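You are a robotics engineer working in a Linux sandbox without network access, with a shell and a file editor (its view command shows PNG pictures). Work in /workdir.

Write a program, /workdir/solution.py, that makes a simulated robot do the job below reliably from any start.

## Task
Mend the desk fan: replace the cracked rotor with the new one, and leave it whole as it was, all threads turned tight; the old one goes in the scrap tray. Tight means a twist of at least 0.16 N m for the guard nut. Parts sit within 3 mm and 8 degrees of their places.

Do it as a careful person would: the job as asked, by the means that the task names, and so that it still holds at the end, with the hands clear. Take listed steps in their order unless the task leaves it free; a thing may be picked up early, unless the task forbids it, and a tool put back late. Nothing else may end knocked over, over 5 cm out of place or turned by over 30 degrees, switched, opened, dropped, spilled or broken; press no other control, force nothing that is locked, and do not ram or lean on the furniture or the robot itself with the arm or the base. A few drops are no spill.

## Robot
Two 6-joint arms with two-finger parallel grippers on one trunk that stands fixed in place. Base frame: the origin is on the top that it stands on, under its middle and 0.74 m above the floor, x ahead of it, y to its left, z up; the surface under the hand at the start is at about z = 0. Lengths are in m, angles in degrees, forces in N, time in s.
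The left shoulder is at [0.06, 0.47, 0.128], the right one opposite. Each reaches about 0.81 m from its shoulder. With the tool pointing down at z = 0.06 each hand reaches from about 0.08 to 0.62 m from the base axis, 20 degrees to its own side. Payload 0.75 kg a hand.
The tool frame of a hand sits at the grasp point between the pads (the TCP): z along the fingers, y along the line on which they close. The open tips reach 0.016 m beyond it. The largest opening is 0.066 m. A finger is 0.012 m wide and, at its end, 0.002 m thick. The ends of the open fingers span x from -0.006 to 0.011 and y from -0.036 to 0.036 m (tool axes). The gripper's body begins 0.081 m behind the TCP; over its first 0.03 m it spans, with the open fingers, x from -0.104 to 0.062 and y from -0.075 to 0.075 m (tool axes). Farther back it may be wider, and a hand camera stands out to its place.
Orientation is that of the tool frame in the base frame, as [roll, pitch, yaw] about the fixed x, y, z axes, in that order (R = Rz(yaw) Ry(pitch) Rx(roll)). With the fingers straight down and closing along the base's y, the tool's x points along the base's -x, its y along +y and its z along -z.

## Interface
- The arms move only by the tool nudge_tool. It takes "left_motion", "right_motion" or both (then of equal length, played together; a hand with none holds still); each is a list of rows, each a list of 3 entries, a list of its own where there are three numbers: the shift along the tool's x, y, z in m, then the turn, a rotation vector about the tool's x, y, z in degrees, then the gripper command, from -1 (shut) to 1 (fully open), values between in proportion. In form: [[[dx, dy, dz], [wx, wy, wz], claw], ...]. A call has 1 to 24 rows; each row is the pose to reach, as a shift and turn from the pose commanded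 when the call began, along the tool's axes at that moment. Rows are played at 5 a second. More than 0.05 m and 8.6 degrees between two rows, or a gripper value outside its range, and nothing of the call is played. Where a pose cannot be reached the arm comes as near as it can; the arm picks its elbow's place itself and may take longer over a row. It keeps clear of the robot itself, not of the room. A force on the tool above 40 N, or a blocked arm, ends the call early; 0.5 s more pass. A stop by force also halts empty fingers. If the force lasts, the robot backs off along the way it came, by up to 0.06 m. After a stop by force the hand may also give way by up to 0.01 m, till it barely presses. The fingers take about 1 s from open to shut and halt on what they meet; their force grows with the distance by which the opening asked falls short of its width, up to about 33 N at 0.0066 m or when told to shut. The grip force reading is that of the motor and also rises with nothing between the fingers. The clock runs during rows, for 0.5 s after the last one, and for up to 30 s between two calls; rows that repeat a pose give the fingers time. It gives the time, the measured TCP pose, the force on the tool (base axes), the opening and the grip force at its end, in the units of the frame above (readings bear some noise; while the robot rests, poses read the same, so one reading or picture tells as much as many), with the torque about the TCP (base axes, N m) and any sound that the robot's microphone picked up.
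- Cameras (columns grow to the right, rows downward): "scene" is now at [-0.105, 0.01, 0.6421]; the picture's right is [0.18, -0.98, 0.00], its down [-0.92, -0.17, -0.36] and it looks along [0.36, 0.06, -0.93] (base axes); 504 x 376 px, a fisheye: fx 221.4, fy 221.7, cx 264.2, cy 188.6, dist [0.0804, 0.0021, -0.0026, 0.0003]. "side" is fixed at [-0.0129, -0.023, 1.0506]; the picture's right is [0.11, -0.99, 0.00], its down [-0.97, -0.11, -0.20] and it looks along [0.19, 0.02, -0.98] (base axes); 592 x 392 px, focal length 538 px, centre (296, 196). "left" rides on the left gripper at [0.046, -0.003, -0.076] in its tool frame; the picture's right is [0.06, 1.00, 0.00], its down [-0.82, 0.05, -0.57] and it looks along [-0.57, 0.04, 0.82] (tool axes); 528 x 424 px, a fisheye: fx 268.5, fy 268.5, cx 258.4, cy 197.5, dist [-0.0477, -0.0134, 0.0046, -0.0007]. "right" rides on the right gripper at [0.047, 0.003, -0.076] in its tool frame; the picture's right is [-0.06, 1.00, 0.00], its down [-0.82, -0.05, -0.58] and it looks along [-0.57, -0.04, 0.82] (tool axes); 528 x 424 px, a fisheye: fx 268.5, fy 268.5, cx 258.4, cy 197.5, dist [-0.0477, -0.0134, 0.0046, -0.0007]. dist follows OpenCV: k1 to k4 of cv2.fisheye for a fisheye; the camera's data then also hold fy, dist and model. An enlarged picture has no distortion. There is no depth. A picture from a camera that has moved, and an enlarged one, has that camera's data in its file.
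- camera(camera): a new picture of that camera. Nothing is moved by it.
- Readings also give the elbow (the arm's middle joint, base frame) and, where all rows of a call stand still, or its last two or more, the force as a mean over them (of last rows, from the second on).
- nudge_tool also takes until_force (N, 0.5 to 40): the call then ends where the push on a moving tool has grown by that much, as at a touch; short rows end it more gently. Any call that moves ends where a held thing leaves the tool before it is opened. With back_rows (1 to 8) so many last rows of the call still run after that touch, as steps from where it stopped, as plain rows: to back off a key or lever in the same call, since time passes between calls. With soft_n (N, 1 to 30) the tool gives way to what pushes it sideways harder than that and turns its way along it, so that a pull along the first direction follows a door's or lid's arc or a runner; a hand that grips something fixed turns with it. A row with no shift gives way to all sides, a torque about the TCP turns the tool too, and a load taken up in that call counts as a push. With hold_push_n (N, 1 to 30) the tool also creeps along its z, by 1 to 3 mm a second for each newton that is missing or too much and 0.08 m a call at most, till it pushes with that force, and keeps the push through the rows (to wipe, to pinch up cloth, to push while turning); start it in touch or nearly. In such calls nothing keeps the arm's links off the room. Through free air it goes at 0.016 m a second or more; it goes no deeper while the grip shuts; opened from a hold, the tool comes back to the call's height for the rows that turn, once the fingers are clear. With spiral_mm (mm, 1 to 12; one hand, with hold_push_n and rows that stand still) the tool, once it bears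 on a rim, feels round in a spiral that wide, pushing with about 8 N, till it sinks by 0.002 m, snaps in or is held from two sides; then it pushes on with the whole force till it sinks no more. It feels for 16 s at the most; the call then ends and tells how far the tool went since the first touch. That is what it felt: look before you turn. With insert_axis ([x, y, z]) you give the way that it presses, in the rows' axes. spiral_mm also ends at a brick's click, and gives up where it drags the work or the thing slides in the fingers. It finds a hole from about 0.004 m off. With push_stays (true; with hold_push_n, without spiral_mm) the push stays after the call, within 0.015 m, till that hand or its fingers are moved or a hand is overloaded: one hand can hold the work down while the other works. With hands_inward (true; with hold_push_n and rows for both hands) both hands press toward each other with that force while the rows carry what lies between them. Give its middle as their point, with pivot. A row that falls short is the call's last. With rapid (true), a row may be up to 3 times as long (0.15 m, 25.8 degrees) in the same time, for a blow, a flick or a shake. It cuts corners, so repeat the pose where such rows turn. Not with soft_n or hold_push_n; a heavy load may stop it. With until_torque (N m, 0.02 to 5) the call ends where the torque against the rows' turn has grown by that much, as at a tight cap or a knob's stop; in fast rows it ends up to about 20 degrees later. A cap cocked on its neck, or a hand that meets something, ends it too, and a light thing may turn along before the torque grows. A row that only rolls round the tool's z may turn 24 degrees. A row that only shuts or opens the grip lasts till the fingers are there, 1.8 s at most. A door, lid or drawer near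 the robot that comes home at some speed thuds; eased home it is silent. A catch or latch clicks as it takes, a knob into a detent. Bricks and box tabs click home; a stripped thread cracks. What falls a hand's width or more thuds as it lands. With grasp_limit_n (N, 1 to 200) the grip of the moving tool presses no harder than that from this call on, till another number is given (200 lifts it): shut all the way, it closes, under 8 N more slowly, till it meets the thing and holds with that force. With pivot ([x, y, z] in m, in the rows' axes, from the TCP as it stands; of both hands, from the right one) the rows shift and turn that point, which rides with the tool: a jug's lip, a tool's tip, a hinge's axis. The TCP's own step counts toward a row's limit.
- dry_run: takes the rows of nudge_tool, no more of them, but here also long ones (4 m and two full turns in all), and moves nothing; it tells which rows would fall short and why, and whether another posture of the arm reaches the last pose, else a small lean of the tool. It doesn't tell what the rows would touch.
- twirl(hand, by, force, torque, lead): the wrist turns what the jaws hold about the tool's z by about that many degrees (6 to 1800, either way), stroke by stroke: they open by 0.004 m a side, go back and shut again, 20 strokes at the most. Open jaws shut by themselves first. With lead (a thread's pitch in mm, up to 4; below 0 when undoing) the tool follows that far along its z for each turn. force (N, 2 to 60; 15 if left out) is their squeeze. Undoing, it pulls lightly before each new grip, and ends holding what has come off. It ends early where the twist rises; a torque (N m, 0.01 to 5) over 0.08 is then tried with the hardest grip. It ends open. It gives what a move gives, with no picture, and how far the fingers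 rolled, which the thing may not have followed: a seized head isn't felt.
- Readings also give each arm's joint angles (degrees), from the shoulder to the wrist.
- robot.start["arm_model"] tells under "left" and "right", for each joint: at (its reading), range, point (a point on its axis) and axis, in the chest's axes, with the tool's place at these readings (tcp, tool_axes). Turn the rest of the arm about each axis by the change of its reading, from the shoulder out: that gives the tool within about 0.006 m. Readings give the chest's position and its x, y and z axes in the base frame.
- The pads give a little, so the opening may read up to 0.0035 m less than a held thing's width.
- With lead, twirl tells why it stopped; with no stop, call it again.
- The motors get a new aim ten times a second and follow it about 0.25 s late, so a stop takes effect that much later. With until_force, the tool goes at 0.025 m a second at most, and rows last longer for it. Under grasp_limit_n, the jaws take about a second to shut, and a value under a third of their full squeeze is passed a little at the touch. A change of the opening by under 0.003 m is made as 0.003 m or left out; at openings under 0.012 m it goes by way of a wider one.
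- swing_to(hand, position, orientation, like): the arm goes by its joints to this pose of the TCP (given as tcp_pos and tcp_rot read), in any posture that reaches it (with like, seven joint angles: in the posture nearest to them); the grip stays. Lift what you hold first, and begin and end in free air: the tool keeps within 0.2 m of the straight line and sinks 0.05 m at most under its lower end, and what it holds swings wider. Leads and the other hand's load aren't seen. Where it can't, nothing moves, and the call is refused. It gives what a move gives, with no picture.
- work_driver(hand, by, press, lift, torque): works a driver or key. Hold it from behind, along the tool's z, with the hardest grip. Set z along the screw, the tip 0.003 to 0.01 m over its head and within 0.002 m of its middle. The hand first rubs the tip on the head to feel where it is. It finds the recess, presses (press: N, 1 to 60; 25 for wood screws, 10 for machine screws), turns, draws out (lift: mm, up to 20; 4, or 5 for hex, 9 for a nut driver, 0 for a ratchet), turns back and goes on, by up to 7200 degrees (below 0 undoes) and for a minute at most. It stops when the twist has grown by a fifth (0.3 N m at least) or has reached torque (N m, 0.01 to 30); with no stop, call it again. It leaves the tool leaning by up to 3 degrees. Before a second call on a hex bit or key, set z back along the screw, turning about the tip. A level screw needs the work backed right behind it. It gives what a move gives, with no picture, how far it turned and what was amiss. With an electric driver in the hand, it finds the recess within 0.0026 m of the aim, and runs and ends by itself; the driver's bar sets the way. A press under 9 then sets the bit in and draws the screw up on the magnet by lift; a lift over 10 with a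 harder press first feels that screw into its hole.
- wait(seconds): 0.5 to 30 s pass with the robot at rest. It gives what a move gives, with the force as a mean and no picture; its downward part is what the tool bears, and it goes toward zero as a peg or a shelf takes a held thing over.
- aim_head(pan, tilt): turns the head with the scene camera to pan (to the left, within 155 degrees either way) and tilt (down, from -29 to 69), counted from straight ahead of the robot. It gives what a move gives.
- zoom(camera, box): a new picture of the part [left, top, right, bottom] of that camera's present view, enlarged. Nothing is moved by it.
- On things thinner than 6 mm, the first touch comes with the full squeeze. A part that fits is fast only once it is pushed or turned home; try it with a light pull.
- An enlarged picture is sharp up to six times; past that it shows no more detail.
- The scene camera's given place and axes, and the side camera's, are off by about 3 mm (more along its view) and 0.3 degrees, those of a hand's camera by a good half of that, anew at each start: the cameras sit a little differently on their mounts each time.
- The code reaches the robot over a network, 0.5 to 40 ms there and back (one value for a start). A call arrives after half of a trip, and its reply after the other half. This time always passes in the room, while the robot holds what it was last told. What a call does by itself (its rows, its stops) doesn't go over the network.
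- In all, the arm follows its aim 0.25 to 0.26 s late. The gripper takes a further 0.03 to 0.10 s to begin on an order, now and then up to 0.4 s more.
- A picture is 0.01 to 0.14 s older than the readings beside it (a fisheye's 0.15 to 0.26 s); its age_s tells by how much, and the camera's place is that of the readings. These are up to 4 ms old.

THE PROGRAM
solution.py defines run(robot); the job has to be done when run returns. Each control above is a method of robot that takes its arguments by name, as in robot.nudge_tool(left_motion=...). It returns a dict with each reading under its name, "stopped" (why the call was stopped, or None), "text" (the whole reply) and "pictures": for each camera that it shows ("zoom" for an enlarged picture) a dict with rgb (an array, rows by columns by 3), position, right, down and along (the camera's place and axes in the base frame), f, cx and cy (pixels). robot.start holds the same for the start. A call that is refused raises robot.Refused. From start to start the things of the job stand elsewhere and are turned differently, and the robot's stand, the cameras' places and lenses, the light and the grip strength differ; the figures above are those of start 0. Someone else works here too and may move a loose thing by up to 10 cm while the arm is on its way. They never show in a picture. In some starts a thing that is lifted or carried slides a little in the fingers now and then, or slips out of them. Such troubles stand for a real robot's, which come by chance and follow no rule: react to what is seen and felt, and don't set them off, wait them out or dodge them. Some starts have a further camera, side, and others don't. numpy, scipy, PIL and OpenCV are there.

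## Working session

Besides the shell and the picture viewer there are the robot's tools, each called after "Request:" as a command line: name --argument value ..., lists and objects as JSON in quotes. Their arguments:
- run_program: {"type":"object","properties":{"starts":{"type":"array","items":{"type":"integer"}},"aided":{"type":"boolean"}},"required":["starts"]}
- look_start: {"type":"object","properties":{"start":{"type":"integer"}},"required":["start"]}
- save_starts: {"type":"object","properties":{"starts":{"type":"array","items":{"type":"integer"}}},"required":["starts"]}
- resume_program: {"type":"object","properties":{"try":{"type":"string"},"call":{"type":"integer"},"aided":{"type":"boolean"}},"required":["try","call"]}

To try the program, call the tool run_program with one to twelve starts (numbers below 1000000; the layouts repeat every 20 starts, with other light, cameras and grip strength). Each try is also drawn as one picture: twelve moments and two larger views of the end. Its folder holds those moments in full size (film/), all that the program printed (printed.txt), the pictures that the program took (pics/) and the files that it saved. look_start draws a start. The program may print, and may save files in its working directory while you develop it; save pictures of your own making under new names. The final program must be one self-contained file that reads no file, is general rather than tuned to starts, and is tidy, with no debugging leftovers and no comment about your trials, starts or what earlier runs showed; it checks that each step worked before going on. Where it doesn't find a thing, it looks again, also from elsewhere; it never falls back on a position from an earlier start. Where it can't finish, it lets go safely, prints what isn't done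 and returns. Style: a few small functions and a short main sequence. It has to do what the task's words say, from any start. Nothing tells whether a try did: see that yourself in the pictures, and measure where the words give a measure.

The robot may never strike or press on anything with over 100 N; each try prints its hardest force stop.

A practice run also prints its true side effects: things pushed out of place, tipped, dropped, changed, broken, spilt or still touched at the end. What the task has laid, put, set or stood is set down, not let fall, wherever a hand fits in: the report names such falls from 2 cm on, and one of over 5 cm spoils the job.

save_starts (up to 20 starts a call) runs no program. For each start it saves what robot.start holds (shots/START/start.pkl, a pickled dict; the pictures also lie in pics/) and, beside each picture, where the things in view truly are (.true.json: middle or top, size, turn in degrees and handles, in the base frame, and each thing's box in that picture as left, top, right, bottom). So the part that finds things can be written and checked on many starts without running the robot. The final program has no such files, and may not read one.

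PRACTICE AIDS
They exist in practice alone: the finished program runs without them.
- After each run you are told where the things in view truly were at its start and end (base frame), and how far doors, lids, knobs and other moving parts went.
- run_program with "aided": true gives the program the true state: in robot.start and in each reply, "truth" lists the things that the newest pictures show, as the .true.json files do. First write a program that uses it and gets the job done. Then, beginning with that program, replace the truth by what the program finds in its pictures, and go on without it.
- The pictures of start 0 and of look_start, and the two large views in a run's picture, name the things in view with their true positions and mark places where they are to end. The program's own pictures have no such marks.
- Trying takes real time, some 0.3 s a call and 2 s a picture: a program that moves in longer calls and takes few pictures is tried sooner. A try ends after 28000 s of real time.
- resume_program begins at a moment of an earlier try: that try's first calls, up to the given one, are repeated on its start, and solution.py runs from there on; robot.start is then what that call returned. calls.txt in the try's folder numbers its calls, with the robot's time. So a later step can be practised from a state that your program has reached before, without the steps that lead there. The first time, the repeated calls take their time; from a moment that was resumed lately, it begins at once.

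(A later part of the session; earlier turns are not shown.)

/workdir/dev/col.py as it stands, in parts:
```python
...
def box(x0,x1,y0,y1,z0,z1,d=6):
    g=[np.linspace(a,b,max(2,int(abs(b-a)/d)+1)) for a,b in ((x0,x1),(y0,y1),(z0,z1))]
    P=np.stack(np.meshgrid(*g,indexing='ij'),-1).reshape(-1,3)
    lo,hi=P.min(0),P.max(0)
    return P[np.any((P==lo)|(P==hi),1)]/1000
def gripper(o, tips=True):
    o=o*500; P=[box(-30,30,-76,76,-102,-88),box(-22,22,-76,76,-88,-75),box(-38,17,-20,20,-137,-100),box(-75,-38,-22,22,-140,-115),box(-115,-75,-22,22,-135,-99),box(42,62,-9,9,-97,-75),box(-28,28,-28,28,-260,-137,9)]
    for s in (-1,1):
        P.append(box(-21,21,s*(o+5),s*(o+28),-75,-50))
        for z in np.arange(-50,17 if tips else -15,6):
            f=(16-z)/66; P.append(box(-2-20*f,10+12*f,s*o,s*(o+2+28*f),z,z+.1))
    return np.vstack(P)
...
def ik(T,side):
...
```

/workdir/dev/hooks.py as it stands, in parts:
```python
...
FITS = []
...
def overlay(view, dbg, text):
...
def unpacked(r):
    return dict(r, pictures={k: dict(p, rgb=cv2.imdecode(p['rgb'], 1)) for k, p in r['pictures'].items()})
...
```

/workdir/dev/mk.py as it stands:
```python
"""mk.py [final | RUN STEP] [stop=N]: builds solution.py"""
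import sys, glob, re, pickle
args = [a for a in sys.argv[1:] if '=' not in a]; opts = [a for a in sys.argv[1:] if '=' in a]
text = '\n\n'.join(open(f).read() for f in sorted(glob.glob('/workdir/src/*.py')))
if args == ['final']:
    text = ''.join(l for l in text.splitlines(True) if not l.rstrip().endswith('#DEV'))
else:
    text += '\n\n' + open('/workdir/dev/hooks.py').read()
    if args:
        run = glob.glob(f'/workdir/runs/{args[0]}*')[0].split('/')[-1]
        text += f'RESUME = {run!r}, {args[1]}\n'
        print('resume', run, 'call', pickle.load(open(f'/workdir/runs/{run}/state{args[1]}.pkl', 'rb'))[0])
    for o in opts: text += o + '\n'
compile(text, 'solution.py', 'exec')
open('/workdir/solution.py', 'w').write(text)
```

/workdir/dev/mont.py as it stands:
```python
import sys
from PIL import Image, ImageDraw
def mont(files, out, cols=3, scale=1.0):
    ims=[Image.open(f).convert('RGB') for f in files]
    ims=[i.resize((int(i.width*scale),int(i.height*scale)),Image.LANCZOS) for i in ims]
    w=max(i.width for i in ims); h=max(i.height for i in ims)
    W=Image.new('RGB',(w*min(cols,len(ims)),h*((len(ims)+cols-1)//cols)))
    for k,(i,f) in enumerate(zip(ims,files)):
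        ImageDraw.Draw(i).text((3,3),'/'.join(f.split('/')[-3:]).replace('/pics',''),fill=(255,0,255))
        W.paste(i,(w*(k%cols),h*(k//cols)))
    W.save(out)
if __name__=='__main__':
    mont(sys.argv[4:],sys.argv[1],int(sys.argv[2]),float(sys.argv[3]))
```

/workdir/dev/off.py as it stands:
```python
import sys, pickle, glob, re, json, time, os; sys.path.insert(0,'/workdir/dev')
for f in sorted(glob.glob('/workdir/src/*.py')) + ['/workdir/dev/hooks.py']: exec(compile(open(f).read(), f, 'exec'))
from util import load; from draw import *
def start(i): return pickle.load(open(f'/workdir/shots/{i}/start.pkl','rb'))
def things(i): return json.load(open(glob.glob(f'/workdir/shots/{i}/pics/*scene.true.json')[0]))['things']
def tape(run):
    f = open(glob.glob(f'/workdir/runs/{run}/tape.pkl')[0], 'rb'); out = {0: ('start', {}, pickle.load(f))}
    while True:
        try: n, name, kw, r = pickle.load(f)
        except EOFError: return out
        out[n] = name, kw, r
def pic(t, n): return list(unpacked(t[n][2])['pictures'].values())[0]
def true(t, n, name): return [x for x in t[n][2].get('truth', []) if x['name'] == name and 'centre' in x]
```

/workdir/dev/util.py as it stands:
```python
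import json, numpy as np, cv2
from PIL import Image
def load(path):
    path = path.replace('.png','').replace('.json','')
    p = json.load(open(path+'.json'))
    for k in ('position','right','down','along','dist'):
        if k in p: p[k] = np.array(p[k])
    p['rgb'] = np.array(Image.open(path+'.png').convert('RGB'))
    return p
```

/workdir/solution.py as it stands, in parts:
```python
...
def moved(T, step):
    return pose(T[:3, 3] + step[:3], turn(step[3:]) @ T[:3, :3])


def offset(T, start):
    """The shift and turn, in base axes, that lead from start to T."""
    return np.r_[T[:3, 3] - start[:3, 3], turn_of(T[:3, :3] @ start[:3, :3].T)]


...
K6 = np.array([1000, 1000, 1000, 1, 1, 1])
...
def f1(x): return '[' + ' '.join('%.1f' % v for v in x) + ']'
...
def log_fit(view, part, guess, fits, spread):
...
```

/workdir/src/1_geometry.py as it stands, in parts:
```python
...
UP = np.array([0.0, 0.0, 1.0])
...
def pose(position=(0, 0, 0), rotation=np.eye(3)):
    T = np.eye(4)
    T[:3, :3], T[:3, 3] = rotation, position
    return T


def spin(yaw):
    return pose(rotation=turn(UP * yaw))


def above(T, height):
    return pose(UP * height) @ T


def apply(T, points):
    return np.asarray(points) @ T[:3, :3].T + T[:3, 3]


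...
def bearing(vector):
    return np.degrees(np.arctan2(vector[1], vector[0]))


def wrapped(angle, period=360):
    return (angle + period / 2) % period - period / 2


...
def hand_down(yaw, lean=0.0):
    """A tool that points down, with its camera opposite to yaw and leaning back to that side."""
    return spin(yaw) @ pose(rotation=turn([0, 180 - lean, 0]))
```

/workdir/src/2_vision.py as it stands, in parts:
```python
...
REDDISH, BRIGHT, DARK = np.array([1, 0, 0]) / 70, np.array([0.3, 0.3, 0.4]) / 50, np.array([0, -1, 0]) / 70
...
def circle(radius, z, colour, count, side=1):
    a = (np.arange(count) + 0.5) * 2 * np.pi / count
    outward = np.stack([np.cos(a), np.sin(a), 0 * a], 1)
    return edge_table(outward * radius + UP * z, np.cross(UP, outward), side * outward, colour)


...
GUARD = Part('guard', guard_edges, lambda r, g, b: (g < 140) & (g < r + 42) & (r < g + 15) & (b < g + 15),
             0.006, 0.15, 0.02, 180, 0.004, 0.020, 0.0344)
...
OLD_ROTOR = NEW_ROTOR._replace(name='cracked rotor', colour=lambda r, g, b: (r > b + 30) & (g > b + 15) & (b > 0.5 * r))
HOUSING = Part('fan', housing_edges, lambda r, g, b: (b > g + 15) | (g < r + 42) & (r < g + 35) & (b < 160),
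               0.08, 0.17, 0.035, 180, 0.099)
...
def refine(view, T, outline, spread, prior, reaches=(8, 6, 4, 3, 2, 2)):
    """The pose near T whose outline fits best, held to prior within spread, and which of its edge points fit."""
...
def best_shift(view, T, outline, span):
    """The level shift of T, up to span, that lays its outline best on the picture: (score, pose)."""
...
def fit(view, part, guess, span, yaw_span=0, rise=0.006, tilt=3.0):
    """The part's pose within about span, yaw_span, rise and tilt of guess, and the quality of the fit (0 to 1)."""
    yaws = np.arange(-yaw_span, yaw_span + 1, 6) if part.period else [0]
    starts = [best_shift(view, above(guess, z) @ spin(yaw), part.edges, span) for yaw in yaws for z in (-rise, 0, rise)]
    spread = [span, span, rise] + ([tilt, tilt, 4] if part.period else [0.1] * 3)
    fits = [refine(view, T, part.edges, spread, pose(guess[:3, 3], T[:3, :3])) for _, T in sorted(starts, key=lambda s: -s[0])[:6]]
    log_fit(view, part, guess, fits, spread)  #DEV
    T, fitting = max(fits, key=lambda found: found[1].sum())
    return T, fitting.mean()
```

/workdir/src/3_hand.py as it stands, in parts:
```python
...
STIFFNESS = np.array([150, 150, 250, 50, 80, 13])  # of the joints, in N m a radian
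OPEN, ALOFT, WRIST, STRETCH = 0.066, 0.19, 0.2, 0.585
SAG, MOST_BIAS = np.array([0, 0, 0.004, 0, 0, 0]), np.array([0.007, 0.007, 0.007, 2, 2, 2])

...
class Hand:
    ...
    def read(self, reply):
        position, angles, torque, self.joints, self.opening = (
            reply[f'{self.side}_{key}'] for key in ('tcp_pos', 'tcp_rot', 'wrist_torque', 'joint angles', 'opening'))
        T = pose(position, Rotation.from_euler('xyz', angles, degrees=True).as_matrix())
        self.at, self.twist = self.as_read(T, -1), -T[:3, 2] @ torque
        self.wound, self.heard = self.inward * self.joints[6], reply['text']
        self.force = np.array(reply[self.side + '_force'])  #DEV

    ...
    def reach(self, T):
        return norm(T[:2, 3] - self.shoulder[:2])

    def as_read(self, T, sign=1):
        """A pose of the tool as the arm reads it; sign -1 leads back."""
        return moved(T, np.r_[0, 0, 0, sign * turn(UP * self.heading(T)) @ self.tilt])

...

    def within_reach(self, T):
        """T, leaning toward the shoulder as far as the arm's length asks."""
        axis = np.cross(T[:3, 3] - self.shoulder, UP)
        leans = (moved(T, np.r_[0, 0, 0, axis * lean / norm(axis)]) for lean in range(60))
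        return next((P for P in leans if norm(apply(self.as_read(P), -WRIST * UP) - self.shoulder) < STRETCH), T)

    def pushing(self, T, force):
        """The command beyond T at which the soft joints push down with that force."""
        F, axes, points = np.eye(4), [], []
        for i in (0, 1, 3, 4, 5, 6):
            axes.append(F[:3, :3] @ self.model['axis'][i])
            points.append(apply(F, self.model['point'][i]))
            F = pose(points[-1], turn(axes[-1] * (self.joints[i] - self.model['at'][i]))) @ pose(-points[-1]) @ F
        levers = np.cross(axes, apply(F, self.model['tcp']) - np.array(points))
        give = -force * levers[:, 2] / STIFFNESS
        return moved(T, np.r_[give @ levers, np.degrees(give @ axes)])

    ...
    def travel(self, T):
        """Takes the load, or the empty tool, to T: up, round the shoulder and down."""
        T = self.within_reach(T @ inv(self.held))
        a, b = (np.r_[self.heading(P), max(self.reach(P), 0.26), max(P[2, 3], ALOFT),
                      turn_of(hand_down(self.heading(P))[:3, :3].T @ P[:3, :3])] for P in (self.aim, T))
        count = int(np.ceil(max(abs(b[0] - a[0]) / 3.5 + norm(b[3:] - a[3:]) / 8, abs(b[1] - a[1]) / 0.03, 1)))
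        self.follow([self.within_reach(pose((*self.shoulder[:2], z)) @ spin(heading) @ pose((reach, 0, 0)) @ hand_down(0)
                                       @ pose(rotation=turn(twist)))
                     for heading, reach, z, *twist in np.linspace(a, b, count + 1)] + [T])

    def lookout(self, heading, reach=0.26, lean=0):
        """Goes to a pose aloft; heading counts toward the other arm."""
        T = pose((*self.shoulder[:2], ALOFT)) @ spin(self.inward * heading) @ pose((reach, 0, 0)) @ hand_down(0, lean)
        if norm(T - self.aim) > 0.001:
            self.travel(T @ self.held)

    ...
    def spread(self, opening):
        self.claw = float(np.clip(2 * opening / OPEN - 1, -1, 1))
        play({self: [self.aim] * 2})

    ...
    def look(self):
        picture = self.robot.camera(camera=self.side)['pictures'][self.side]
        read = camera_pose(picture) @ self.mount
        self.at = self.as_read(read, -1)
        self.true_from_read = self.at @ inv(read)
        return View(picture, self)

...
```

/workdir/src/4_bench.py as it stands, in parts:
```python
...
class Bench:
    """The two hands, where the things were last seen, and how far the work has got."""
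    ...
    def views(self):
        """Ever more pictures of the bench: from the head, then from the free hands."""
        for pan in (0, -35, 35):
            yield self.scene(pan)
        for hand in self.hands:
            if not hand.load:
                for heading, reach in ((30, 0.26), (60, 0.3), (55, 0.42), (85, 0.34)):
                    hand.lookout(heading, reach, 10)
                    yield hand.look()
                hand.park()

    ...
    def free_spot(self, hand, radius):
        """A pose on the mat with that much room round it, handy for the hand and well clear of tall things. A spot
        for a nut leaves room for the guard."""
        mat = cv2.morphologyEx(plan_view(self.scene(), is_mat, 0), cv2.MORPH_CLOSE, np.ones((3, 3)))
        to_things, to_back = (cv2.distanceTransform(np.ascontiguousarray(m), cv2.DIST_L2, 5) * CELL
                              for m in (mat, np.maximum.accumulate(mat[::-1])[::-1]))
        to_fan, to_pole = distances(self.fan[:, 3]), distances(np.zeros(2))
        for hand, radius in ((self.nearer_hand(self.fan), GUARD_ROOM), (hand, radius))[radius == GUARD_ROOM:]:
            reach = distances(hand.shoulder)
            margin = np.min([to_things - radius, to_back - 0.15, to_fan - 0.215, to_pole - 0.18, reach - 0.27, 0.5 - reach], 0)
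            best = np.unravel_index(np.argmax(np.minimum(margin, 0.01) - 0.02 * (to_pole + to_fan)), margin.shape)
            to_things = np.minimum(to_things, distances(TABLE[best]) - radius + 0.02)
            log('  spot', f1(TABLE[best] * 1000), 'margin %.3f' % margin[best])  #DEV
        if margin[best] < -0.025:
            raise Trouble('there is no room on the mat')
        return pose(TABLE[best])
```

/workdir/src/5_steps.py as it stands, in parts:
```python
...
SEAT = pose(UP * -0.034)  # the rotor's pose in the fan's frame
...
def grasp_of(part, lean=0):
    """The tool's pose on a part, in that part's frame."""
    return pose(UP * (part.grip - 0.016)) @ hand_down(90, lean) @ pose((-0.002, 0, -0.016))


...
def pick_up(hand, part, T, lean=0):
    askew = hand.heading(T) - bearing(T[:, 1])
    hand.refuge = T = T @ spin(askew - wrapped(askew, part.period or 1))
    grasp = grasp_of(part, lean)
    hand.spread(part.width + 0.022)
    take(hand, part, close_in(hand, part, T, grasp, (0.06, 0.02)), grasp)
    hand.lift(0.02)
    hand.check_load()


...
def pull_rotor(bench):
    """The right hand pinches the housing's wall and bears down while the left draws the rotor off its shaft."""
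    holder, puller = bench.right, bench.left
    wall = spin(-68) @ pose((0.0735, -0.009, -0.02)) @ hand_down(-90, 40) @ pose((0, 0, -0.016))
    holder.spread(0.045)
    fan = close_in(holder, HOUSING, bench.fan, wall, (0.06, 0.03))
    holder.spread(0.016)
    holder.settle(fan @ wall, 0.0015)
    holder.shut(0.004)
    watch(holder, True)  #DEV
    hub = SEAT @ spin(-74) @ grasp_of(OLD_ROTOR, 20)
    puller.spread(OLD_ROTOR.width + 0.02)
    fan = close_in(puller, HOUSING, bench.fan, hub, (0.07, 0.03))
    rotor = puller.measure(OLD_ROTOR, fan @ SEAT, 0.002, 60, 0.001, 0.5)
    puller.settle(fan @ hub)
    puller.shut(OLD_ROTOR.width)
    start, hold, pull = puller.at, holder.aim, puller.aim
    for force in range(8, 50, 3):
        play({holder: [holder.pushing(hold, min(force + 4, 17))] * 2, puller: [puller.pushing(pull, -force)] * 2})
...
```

```bash
cd /workdir && cat > /tmp/s.py <<'EOF'
__name__='x'; exec(open('/workdir/dev/col.py').read())
GH,GP=gripper(.016),gripper(.052)
def holder(lean): return pose((0.0735,-.009,-0.02))@hand_down(90,-lean)@pose((0,0,-.016))
def puller(back,lean): return SEAT@pose(UP*.0175)@hand_down(back+180,lean)@pose((-.002,0,-.016))
EAR=np.vstack([box(75,102,-12,12,-12,-4,3),box(87,93,-3,3,-4,7,3)]); EAR=np.vstack([EAR,-EAR*[1,1,-1]])
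HL,PL,BK=45,25,-122
H=apply(holder(HL),GH); tr=cKDTree(H)
print('hands',[int(1000*tr.query(apply(above(puller(BK,PL),h),GP))[0].min()) for h in (0,.02,.04,.06,.08)])
print('ear',[(a,int(1000*tr.query(apply(spin(a),EAR))[0].min())) for a in range(-40,80,5)])
bl=np.vstack([circle(.0645,z,DARK,120)[:,:3] for z in (.001,.007,.014)])
print('blades',[(h,int(1000*cKDTree(apply(holder(HL),gripper(.004))).query(apply(above(SEAT,h),bl))[0].min())) for h in (0,.01,.02,.03,.04)])
for i in range(20):
    f=[t for t in things(i) if t['name']=='desk fan' and 'centre' in t][0]
    out=[]
    for dy in (-5,10):
        yaw=f['yaw']+dy; F=pose((*f['centre'][:2],.099))@spin(yaw)
        a=min(-55,-135-yaw) if yaw>-118 else 30
        Hh=F@spin(a)@holder(HL); P=F@spin(a)@puller(BK,PL)
        out.append('psi %3d H %.3f %4d %4d %4d P %.3f/%.3f %4d %4d %4d'%((yaw+a)%360,*ik(Hh,'right'),ik(P,'left')[0],ik(above(P,.04),'left')[0],*ik(P,'left')[1:]))
    print(i,f['yaw'],' | '.join(out))
EOF
python3 /tmp/s.py
cat > /tmp/a.py <<'EOF'
exec(open('/workdir/dev/off.py').read())
class R:
    def __init__(s,t): s.start=unpacked(t[0][2]); s.t=t
    def camera(s,camera): return unpacked(s.t[s.n][2])
t=tape('033_start1'); r=R(t); b=Bench(r); h=b.right
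st=pickle.load(open('/workdir/runs/033_start1/state3.pkl','rb'))[1]; vars(h).update(st[2])
h.read(t[202][2]); r.n=203; v=h.look()
g=pose((.2872,.0085,.099))@spin(-121)
fit(v,HOUSING,g,.025,12,.012,4)
fit(v,HOUSING,g,.015,6,.008,2)
g=pose((.278,.013,.099))@spin(-118)
fit(v,HOUSING,g,.005,6,.004,2)
for k in range(3): cv2.imwrite('/tmp/o%d.png'%k,overlay(v,FITS[k][3],'')[...,::-1])
EOF
python3 /tmp/a.py; python3 dev/mont.py /tmp/m.png 2 .9 /tmp/o0.png /tmp/o2.png
```

```text
hands [27, 27, 28, 30, 29]
ear [(-40, 22), (-35, 17), (-30, 12), (-25, 7), (-20, 1), (-15, 1), (-10, 1), (-5, 0), (0, 0), (5, 0), (10, 0), (15, 0), (20, 0), (25, 0), (30, 1), (35, 4), (40, 5), (45, 7), (50, 12), (55, 13), (60, 16), (65, 17), (70, 20), (75, 22)]
blades [(0, 2), (0.01, 1), (0.02, 1), (0.03, 0), (0.04, 0)]
0 -96.0 psi 204 H 0.326   64   33   84 P 0.450/0.465  -15   45   34 | psi 219 H 0.346   59   49   73 P 0.444/0.459   -5   42   11
1 -127.0 psi 258 H 0.524   37   97   54 P 0.465/0.480   13   46  -30 | psi 188 H 0.380   59   29   95 P 0.495/0.508  -24   61   68
2 -112.0 psi 188 H 0.304   66   31   83 P 0.557/0.569  -21   68   57 | psi 203 H 0.323   60   47   72 P 0.542/0.554  -16   59   41
3 -74.0 psi 225 H 0.357   55   57   67 P 0.459/0.473   -1   43    4 | psi 225 H 0.357   55   57   67 P 0.459/0.473   -1   43    4
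4 -76.0 psi 224 H 0.442   47   72   65 P 0.522/0.535  -10   53   24 | psi 225 H 0.444   47   73   65 P 0.521/0.534   -9   52   23
5 -95.0 psi 205 H 0.430   53   56   78 P 0.535/0.548  -19   61   52 | psi 220 H 0.463   48   70   70 P 0.522/0.535  -14   54   34
6 -140.0 psi 245 H 0.445   41   83   54 P 0.493/0.506    6   47  -15 | psi 260 H 0.486   34   95   47 P 0.501/0.514   15   52  -37
7 -90.0 psi 210 H 0.395   55   53   75 P 0.494/0.507  -17   52   41 | psi 225 H 0.427   49   68   67 P 0.484/0.498   -8   47   20
8 -97.0 psi 203 H 0.376   60   34   89 P 0.417/0.433  -19   45   44 | psi 218 H 0.396   56   50   78 P 0.408/0.425   -9   40   21
9 -62.0 psi 225 H 0.442   49   68   68 P 0.476/0.490   -9   46   22 | psi 225 H 0.442   49   68   68 P 0.476/0.490   -9   46   22
10 -89.0 psi 211 H 0.481   51   56   86 P 0.434/0.450  -21   49   53 | psi 225 H 0.510   47   71   78 P 0.423/0.439  -15   43   34
11 -46.0 psi 225 H 0.392   53   61   68 P 0.451/0.466   -5   43   11 | psi 225 H 0.392   53   61   68 P 0.451/0.466   -5   43   11
12 -74.0 psi 225 H 0.396   50   66   64 P 0.498/0.512   -6   48   15 | psi 225 H 0.396   50   66   64 P 0.498/0.512   -6   48   15
13 -105.0 psi 195 H 0.355   61   41   80 P 0.542/0.555  -20   64   56 | psi 210 H 0.381   55   56   71 P 0.528/0.540  -15   56   39
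14 -110.0 psi 190 H 0.438   54   39   95 P 0.522/0.535  -24   67   72 | psi 205 H 0.459   52   55   83 P 0.503/0.516  -21   58   57
15 -102.0 psi 198 H 0.325   61   45   74 P 0.565/0.577  -18   66   47 | psi 213 H 0.354   53   60   65 P 0.552/0.564  -12   59   30
16 -59.0 psi 225 H 0.510   47   73   76 P 0.448/0.463  -14   45   34 | psi 225 H 0.510   47   73   76 P 0.448/0.463  -14   45   34
17 -87.0 psi 213 H 0.393   53   59   70 P 0.522/0.535  -14   55   36 | psi 225 H 0.421   48   70   64 P 0.515/0.528   -8   51   19
18 -104.0 psi 196 H 0.355   61   37   83 P 0.504/0.517  -21   57   55 | psi 211 H 0.377   56   52   73 P 0.490/0.504  -15   50   36
19 -51.0 psi 225 H 0.333   54   59   64 P 0.488/0.502   -1   46    3 | psi 225 H 0.333   54   59   64 P 0.488/0.502   -1   46    3
 left camera error [-0.4 1.3 -1.4] q 0.98
 right camera error [1.5 -0.7 1.1] q 0.84
   fit fan r q 0.85 n 100 d [-0.3 -1.7 4.3 1.3 -1.9 4.6] sd [0.4 2.4 0.9 0.6 0.6 1.0] at [286.9 6.8 103.3] y-116 t2.3 
   fit fan r q 0.90 n 102 d [0.6 2.5 3.2 0.2 -2.4 3.0] sd [0.1 1.2 0.6 0.3 0.4 0.5] at [287.8 11.0 102.2] y-118 t2.4 
   fit fan r q 0.91 n 104 d [9.8 -1.4 3.0 0.2 -2.6 -0.3] sd [0.1 1.1 0.6 0.3 0.4 0.5] at [287.8 11.6 102.0] y-118 t2.6 
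```

View /tmp/m.png

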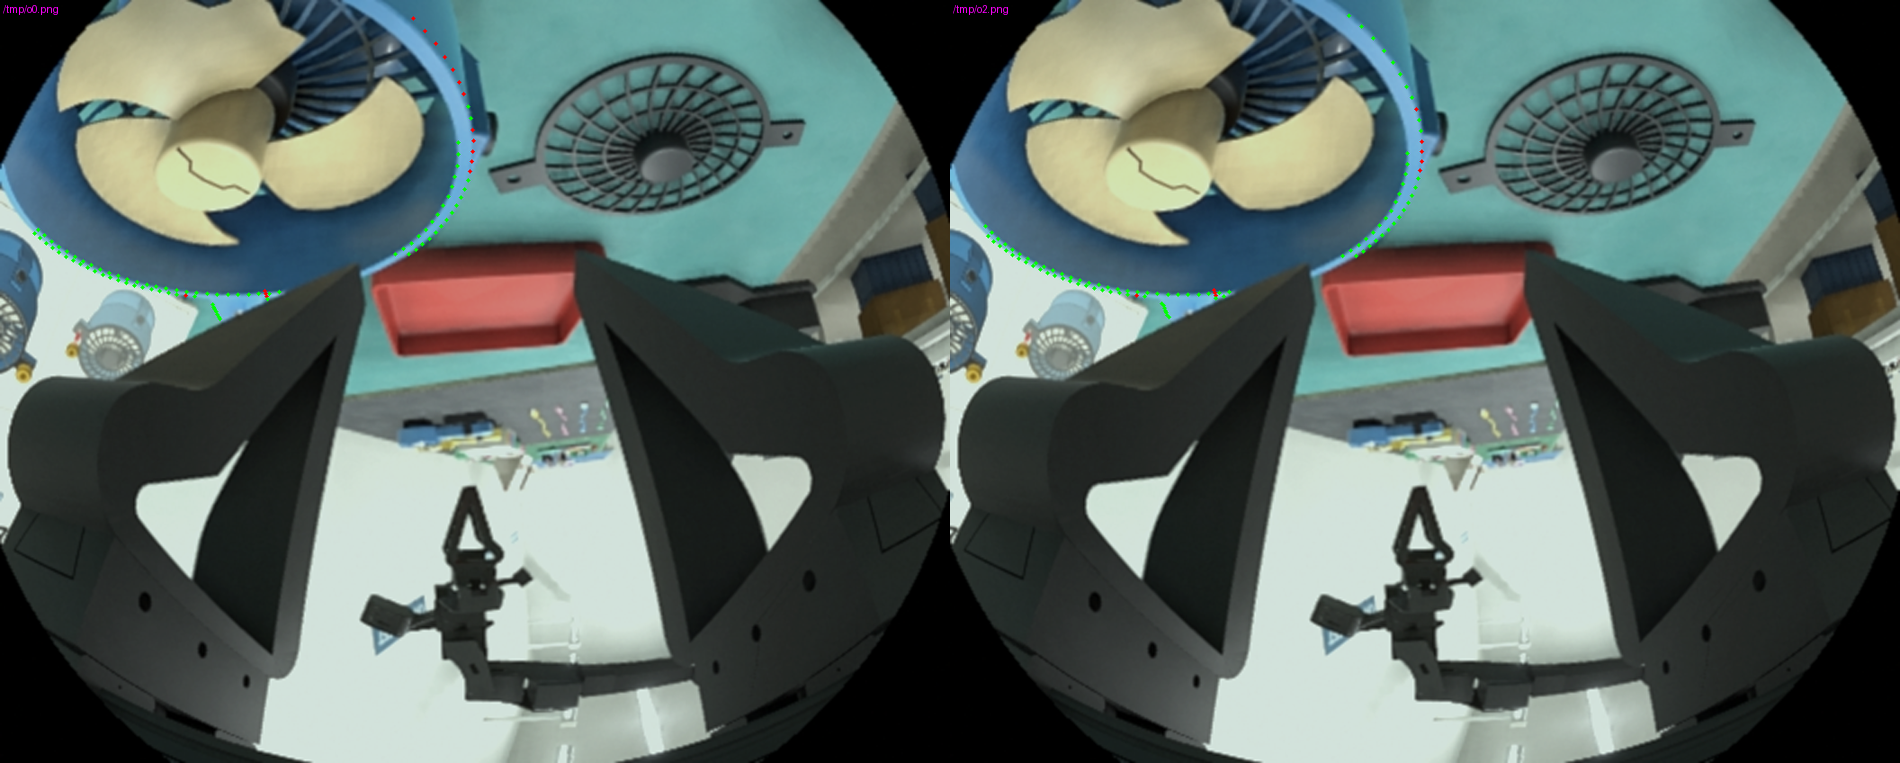

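```bash
cd /workdir && cat > dev/replay.py <<'EOF'
"""replay(run): runs that try's own solution.py on its tape; gives the fit calls (n, view, part, guess, args, T, q)."""
exec(open('/workdir/dev/off.py').read())
def replay(run):
    t = tape(run); ns = {'__name__': 'old'}; calls = []
    exec(compile(open(f'/workdir/runs/{run}/solution.py').read(), 'old', 'exec'), ns)
    class Fake:
        live = False; time = 0; truth = []; aided = 'truth' in t[0][2]
        class Refused(Exception): pass
        def __init__(s): s.start = unpacked(t[0][2]); s.n = 0
        def __getattr__(s, name):
            def call(**kw):
                s.n += 1
                if s.n not in t or t[s.n][0] != name: raise SystemExit
                r = unpacked(t[s.n][2])
                if r['pictures']: s.truth = r.get('truth') or []
                return r
            return call
    ns['TAPE'] = f = Fake(); ns['QUIET'] = True; ns['log_fit'] = lambda *a: None
    old = ns['fit']
    def fit(view, part, guess, *a, **k):
        T, q = old(view, part, guess, *a, **k); calls.append((f.n, view, part, guess, a, T, q, f.truth)); return T, q
    ns['fit'] = fit
    try: ns['_run'](f)
    except (SystemExit, ns['Trouble']): pass
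    return calls
EOF
python3 - <<'EOF'
p='/workdir/src/2_vision.py'; s=open(p).read()
a=s.index("    starts = [best_shift(view, above(guess, z)"); b=s.index("    log_fit(")
s=s[:a]+'''    spread, fits = [span, span, rise] + ([tilt, tilt, 4] if part.period else [0.1] * 3), []
    for z in np.linspace(-rise, rise, 3 if rise < 0.008 else 7):
        starts = sorted((best_shift(view, above(guess, z) @ spin(yaw), part.edges, span) for yaw in yaws), key=lambda s: -s[0])
        fits += [refine(view, T, part.edges, spread, pose(guess[:3, 3], T[:3, :3])) for _, T in starts[:2]]
'''+s[b:]
open(p,'w').write(s)
EOF
cat > /tmp/a.py <<'EOF'
exec(open('/workdir/dev/replay.py').read())
QUIET=True; log_fit=lambda *a: None
rng=np.random.default_rng(0)
for run in sys.argv[1:]:
    for n,v,part,g,a,T,q,tr in replay(run):
        if not v.hand or a[0]<.02: continue
        t0=time.time(); T1,q1=fit(v,part,g,*a); dt=time.time()-t0
        res=[]
        for k in range(6):
            G=moved(T1,np.r_[rng.uniform(-1,1,3)*[.015,.015,.009],rng.normal(0,2,2),rng.uniform(-8,8)])
            T2,q2=fit(v,part,G,*a); res.append('%.1f/%.2f'%(norm(offset(T2,T1)[:3])*1000,q2))
        print(run,n,part.name,'old %.2f new %.2f'%(q,q1),f1(offset(T1,T)*K6),'%.1fs'%dt,res)
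EOF
python3 /tmp/a.py 033_start1 033_start0 033_start5
```

```text
033_start1 13 fan old 0.91 new 0.90 [0.0 0.0 -0.0 0.0 0.0 -0.0] 0.5s ['0.0/0.91', '0.0/0.91', '0.0/0.91', '0.0/0.91', '0.0/0.91', '0.0/0.91']
033_start1 87 fan old 0.86 new 0.86 [0.0 0.0 0.0 0.0 0.0 0.0] 0.4s ['0.1/0.86', '0.1/0.86', '0.0/0.86', '0.0/0.86', '0.0/0.86', '0.0/0.85']
033_start1 165 fan old 0.93 new 0.93 [-0.0 -0.0 0.0 0.0 0.0 0.0] 0.5s ['0.0/0.93', '0.0/0.93', '0.0/0.93', '0.0/0.93', '0.0/0.94', '0.1/0.93']
033_start1 203 fan old 0.65 new 0.90 [-7.8 -14.5 2.5 3.4 -0.7 3.2] 0.5s ['0.9/0.91', '0.2/0.90', '0.5/0.91', '0.3/0.90', '0.0/0.90', '0.2/0.90']
033_start0 13 fan old 0.79 new 0.79 [0.0 0.0 -0.0 0.0 -0.0 0.0] 0.5s ['0.0/0.79', '0.0/0.79', '0.0/0.79', '0.0/0.79', '0.1/0.79', '0.0/0.79']
033_start0 83 fan old 0.91 new 0.91 [0.0 0.0 0.0 0.0 0.0 0.0] 0.4s ['0.0/0.92', '0.0/0.92', '0.1/0.91', '0.1/0.91', '0.1/0.91', '0.1/0.91']
033_start0 153 fan old 0.88 new 0.88 [0.0 0.0 0.0 0.0 0.0 0.0] 0.5s ['0.0/0.88', '0.0/0.88', '0.0/0.88', '0.0/0.88', '0.0/0.88', '0.0/0.88']
033_start0 191 fan old 0.87 new 0.89 [-0.2 0.6 -0.3 0.1 -0.2 -0.3] 0.5s ['0.2/0.89', '0.9/0.88', '0.1/0.88', '0.4/0.89', '0.4/0.89', '0.3/0.89']
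033_start0 200 fan old 0.83 new 0.83 [0.0 0.0 -0.0 -0.0 0.0 -0.0] 0.5s ['0.1/0.83', '0.0/0.83', '0.0/0.83', '0.0/0.83', '0.1/0.83', '0.1/0.83']
033_start5 12 fan old 0.86 new 0.86 [-0.0 -0.0 0.1 -0.0 -0.0 -0.0] 0.5s ['0.0/0.85', '0.0/0.86', '0.1/0.86', '0.0/0.85', '0.0/0.86', '0.0/0.86']
033_start5 84 fan old 0.88 new 0.88 [0.0 0.0 0.0 0.0 0.0 0.0] 0.5s ['0.1/0.87', '0.0/0.88', '0.0/0.88', '0.1/0.88', '0.0/0.88', '0.0/0.88']
033_start5 155 fan old 0.92 new 0.92 [0.0 0.0 0.0 -0.0 0.0 -0.0] 0.5s ['0.0/0.92', '0.0/0.93', '0.0/0.93', '0.0/0.93', '0.0/0.92', '0.0/0.92']
033_start5 195 fan old 0.87 new 0.87 [0.0 -0.0 0.0 -0.0 0.0 0.0] 0.5s ['0.5/0.86', '0.3/0.86', '0.4/0.86', '0.0/0.87', '0.2/0.86', '0.2/0.86']
033_start5 204 fan old 0.78 new 0.78 [0.0 -0.0 -0.0 -0.0 0.0 -0.0] 0.5s ['0.1/0.78', '0.2/0.78', '0.1/0.78', '0.1/0.78', '0.1/0.78', '0.0/0.78']
```

```bash
cd /workdir && python3 - <<'EOF'
p='/workdir/src/3_hand.py'; s=open(p).read()
s=s.replace("OPEN, ALOFT, WRIST, STRETCH = 0.066, 0.19, 0.2, 0.585\n","OPEN, WRIST, ARM = 0.066, 0.2, 0.606  # the widest opening, TCP to wrist, and wrist to shoulder at full stretch\nALOFT, NEAREST = 0.19, 0.3  # the height and the least distance from the shoulder at which a hand travels\n")
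a=s.index('    def within_reach(self, T):'); b=s.index('    def pushing(self, T, force):')
s=s[:a]+'''    def at_ease(self, T):
        """Whether the arm is neither stretched out at T nor folded back, where its elbow would meet the wall."""
        wrist = (apply(self.as_read(T), -WRIST * UP) - self.shoulder) / ARM
        return norm(wrist) < 0.965 and np.degrees(np.arcsin(wrist[2] / norm(wrist)) + np.arccos(norm(wrist))) < 92

    def within_reach(self, T):
        """T, leaning toward the shoulder or away from it as far as the arm asks."""
        axis = np.cross(T[:3, 3] - self.shoulder, UP)
        leans = (moved(T, np.r_[0, 0, 0, axis * lean / norm(axis)]) for lean in sorted(range(-60, 60), key=abs))
        return next(filter(self.at_ease, leans), T)

'''+s[b:]
s=s.replace("max(self.reach(P), 0.26)","max(self.reach(P), NEAREST)").replace("reach=0.26, lean=0","reach=NEAREST, lean=0")
open(p,'w').write(s)
p='/workdir/src/4_bench.py'; s=open(p).read()
s=s.replace("((30, 0.26), (60, 0.3), (55, 0.42), (85, 0.34))","((30, 0.33), (60, 0.33), (55, 0.45), (85, 0.34))").replace("reach - 0.27","reach - 0.28")
open(p,'w').write(s)
p='/workdir/src/5_steps.py'; s=open(p).read()
s=s.replace('''    hand.refuge = T = T @ spin(askew - wrapped(askew, part.period or 1))
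    grasp = grasp_of(part, lean)
''','''    rest = wrapped(askew, part.period or 1)
    hand.refuge = T = T @ spin(askew - rest)
    grasp = spin(0 if part is GUARD else rest) @ grasp_of(part, lean)
''')
s=s.replace('''    wall = spin(-68) @ pose((0.0735, -0.009, -0.02)) @ hand_down(-90, 40) @ pose((0, 0, -0.016))
    holder.spread(0.045)
''','''    side = spin(-55 if bearing(bench.fan[:, 0]) > -125 else 30)
    wall = side @ pose((0.0735, -0.004, -0.02)) @ hand_down(90, -45) @ pose((0, 0, -0.016))
    holder.spread(OPEN)
''')
s=s.replace("hub = SEAT @ spin(-74) @ grasp_of(OLD_ROTOR, 20)","hub = SEAT @ side @ spin(-32) @ grasp_of(OLD_ROTOR, 25)")
open(p,'w').write(s)
EOF
grep -n "hand_down(yaw" -A3 src/1_geometry.py; python3 - <<'EOF'
exec(open('/workdir/dev/off.py').read())
np.set_printoptions(precision=4,suppress=True)
for T in (pose((0.0735, -0.009, -0.02)) @ hand_down(-90, 40),pose((0.0735, -0.009, -0.02)) @ hand_down(90, -45)):
    print(apply(T,[(x,0,z) for x in (-.002,.01) for z in (0,-.016)]))
print(spin(-32) @ grasp_of(OLD_ROTOR, 25))
EOF
```

```text
76:def hand_down(yaw, lean=0.0):
77-    """A tool that points down, with its camera opposite to yaw and leaning back to that side."""
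78-    return spin(yaw) @ pose(rotation=turn([0, 180 - lean, 0]))
79-
[[ 0.0735 -0.0105 -0.0187]
 [ 0.0735 -0.0002 -0.0065]
 [ 0.0735 -0.0013 -0.0264]
 [ 0.0735  0.0089 -0.0142]]
[[ 0.0735 -0.0076 -0.0214]
 [ 0.0735  0.0037 -0.0101]
 [ 0.0735 -0.0161 -0.0129]
 [ 0.0735 -0.0048 -0.0016]]
[[-0.4803 -0.848   0.224  -0.0026]
 [-0.7686  0.5299  0.3584 -0.0042]
 [-0.4226  0.     -0.9063  0.0328]
 [ 0.      0.      0.      1.    ]]
```

```bash
cd /workdir && sed -i 's/side = spin(-55 if/side = spin(-60 if/; s/pose((0.0735, -0.004, -0.02))/pose((0.0735, -0.002, -0.023))/' src/5_steps.py && python3 dev/mk.py
```

```text
(no output)
```

Request:
run_program --starts '[1,0,5,19]' --aided true

```text
start 1: the program ran to its end; ended at 455 s after 291 calls; force stops 0; side effects: df rotor is still touched; picture: runs/037_start1/film.png
truly, at the start (base frame, m): desk fan middle [0.292, 0.001, 0.053], turned -127.0 degrees; fan guard middle [0.292, 0.001, 0.104], turned -127.0 degrees; new rotor middle [0.252, -0.238, 0.014], turned -105.0 degrees; guard nut middle [0.346, 0.073, 0.106], turned -127.0 degrees; guard nut middle [0.237, -0.07, 0.106], turned -127.0 degrees; cracked rotor middle [0.289, 0.001, 0.078], turned -127.0 degrees; scrap tray top [0.26, 0.326, 0.004], turned -105.0 degrees; scrap tray middle [0.26, 0.326, 0.015], turned -105.0 degrees; leaflet middle [0.596, 0.017, 0.133], turned -92.0 degrees
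truly, at the end (base frame, m): desk fan middle [0.285, 0.0, 0.053], turned -125.0 degrees; fan guard middle [0.113, 0.156, 0.009], turned -172.0 degrees; new rotor middle [0.289, -0.007, 0.145], turned -93.0 degrees; guard nut middle [0.47, 0.387, 0.008], turned -82.0 degrees; guard nut middle [0.127, -0.147, 0.008], turned -117.0 degrees; cracked rotor middle [0.265, 0.332, 0.018], turned -38.0 degrees; scrap tray top [0.261, 0.325, 0.004], turned -105.0 degrees; scrap tray middle [0.261, 0.325, 0.015], turned -105.0 degrees; leaflet middle [0.596, 0.017, 0.133], turned -92.0 degrees
CRASH 288 <run_path>.Trouble: the fan is not where it was

start 0: the program ran to its end; ended at 444 s after 284 calls; force stops 0; side effects: df rotor is still touched; df rotor does not stay where it was left; picture: runs/037_start0/film.png
truly, at the start (base frame, m): desk fan middle [0.182, -0.021, 0.053], turned -96.0 degrees; fan guard middle [0.182, -0.021, 0.104], turned -96.0 degrees; new rotor middle [0.123, -0.294, 0.014], turned -73.0 degrees; guard nut middle [0.192, 0.068, 0.106], turned -96.0 degrees; guard nut middle [0.172, -0.111, 0.106], turned -96.0 degrees; cracked rotor middle [0.181, -0.023, 0.078], turned -96.0 degrees; scrap tray top [0.172, 0.269, 0.004], turned -82.0 degrees; leaflet middle [0.475, 0.102, 0.133], turned -76.0 degrees; scrap tray middle [0.172, 0.269, 0.015], turned -82.0 degrees
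truly, at the end (base frame, m): desk fan middle [0.189, -0.028, 0.053], turned -103.0 degrees; fan guard middle [-0.028, -0.181, 0.009], turned 18.0 degrees; new rotor middle [0.191, -0.027, 0.15], turned -66.0 degrees; guard nut middle [-0.006, 0.189, 0.008], turned -147.0 degrees; guard nut middle [0.252, -0.232, 0.008], turned -113.0 degrees; cracked rotor middle [0.186, 0.291, 0.018], turned -48.0 degrees; scrap tray top [0.173, 0.269, 0.004], turned -82.0 degrees; scrap tray middle [0.173, 0.269, 0.015], turned -82.0 degrees; leaflet middle [0.475, 0.102, 0.133], turned -76.0 degrees
CRASH 281 <run_path>.Trouble: the fan is not where it was

start 5: the program ran to its end; ended at 450 s after 283 calls; force stops 0; side effects: df rotor is still touched; df rotor does not stay where it was left; picture: runs/037_start5/film.png
truly, at the start (base frame, m): desk fan middle [0.368, -0.021, 0.053], turned -95.0 degrees; fan guard middle [0.368, -0.021, 0.104], turned -95.0 degrees; new rotor middle [0.352, -0.235, 0.014], turned -92.0 degrees; guard nut middle [0.376, 0.069, 0.106], turned -95.0 degrees; guard nut middle [0.361, -0.111, 0.106], turned -95.0 degrees; cracked rotor middle [0.366, -0.022, 0.078], turned -95.0 degrees; scrap tray top [0.219, 0.24, 0.004], turned -83.0 degrees; scrap tray middle [0.219, 0.24, 0.015], turned -83.0 degrees; leaflet middle [0.606, -0.013, 0.133], turned -94.0 degrees
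truly, at the end (base frame, m): desk fan middle [0.376, -0.028, 0.053], turned -101.0 degrees; fan guard middle [0.159, -0.101, 0.009], turned -15.0 degrees; new rotor middle [0.381, -0.038, 0.151], turned -75.0 degrees; guard nut middle [0.174, 0.069, 0.008], turned -122.0 degrees; guard nut middle [0.009, -0.185, 0.008], turned -47.0 degrees; cracked rotor middle [0.222, 0.234, 0.018], turned -49.0 degrees; scrap tray top [0.22, 0.238, 0.004], turned -83.0 degrees; leaflet middle [0.606, -0.013, 0.133], turned -94.0 degrees; scrap tray middle [0.22, 0.238, 0.015], turned -83.0 degrees
CRASH 280 <run_path>.Trouble: the fan is not where it was

start 19: the program ran to its end; ended at 393 s after 248 calls; force stops 1, the hardest at 45 N; side effects: df worn is still touched; picture: runs/037_start19/film.png
truly, at the start (base frame, m): desk fan middle [0.203, -0.065, 0.053], turned -51.0 degrees; fan guard middle [0.203, -0.065, 0.104], turned -51.0 degrees; new rotor middle [0.396, -0.297, 0.014], turned 161.0 degrees; guard nut middle [0.147, 0.005, 0.106], turned -51.0 degrees; guard nut middle [0.259, -0.135, 0.106], turned -51.0 degrees; cracked rotor middle [0.203, -0.068, 0.078], turned -51.0 degrees; scrap tray top [0.279, 0.252, 0.004], turned -107.0 degrees; leaflet middle [0.6, -0.002, 0.133], turned -90.0 degrees; scrap tray middle [0.279, 0.252, 0.015], turned -107.0 degrees
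truly, at the end (base frame, m): desk fan middle [0.207, -0.068, 0.053], turned -59.0 degrees; fan guard middle [0.353, -0.482, 0.009], turned -87.0 degrees; new rotor middle [0.396, -0.297, 0.014], turned 161.0 degrees; guard nut middle [0.134, 0.154, 0.008], turned -62.0 degrees; guard nut middle [0.007, -0.182, 0.008], turned -3.0 degrees; cracked rotor middle [0.222, -0.061, 0.135], turned -51.0 degrees; scrap tray top [0.279, 0.252, 0.004], turned -107.0 degrees; leaflet middle [0.6, -0.002, 0.133], turned -90.0 degrees; scrap tray middle [0.279, 0.252, 0.015], turned -107.0 degrees
CRASH 245 <run_path>.Trouble: stopped in row 6 (right hand): the force on the tool passed its limit at 45 N (the readings are from after the stop) (hand on the other arm); the commanded pose is now the measured
```

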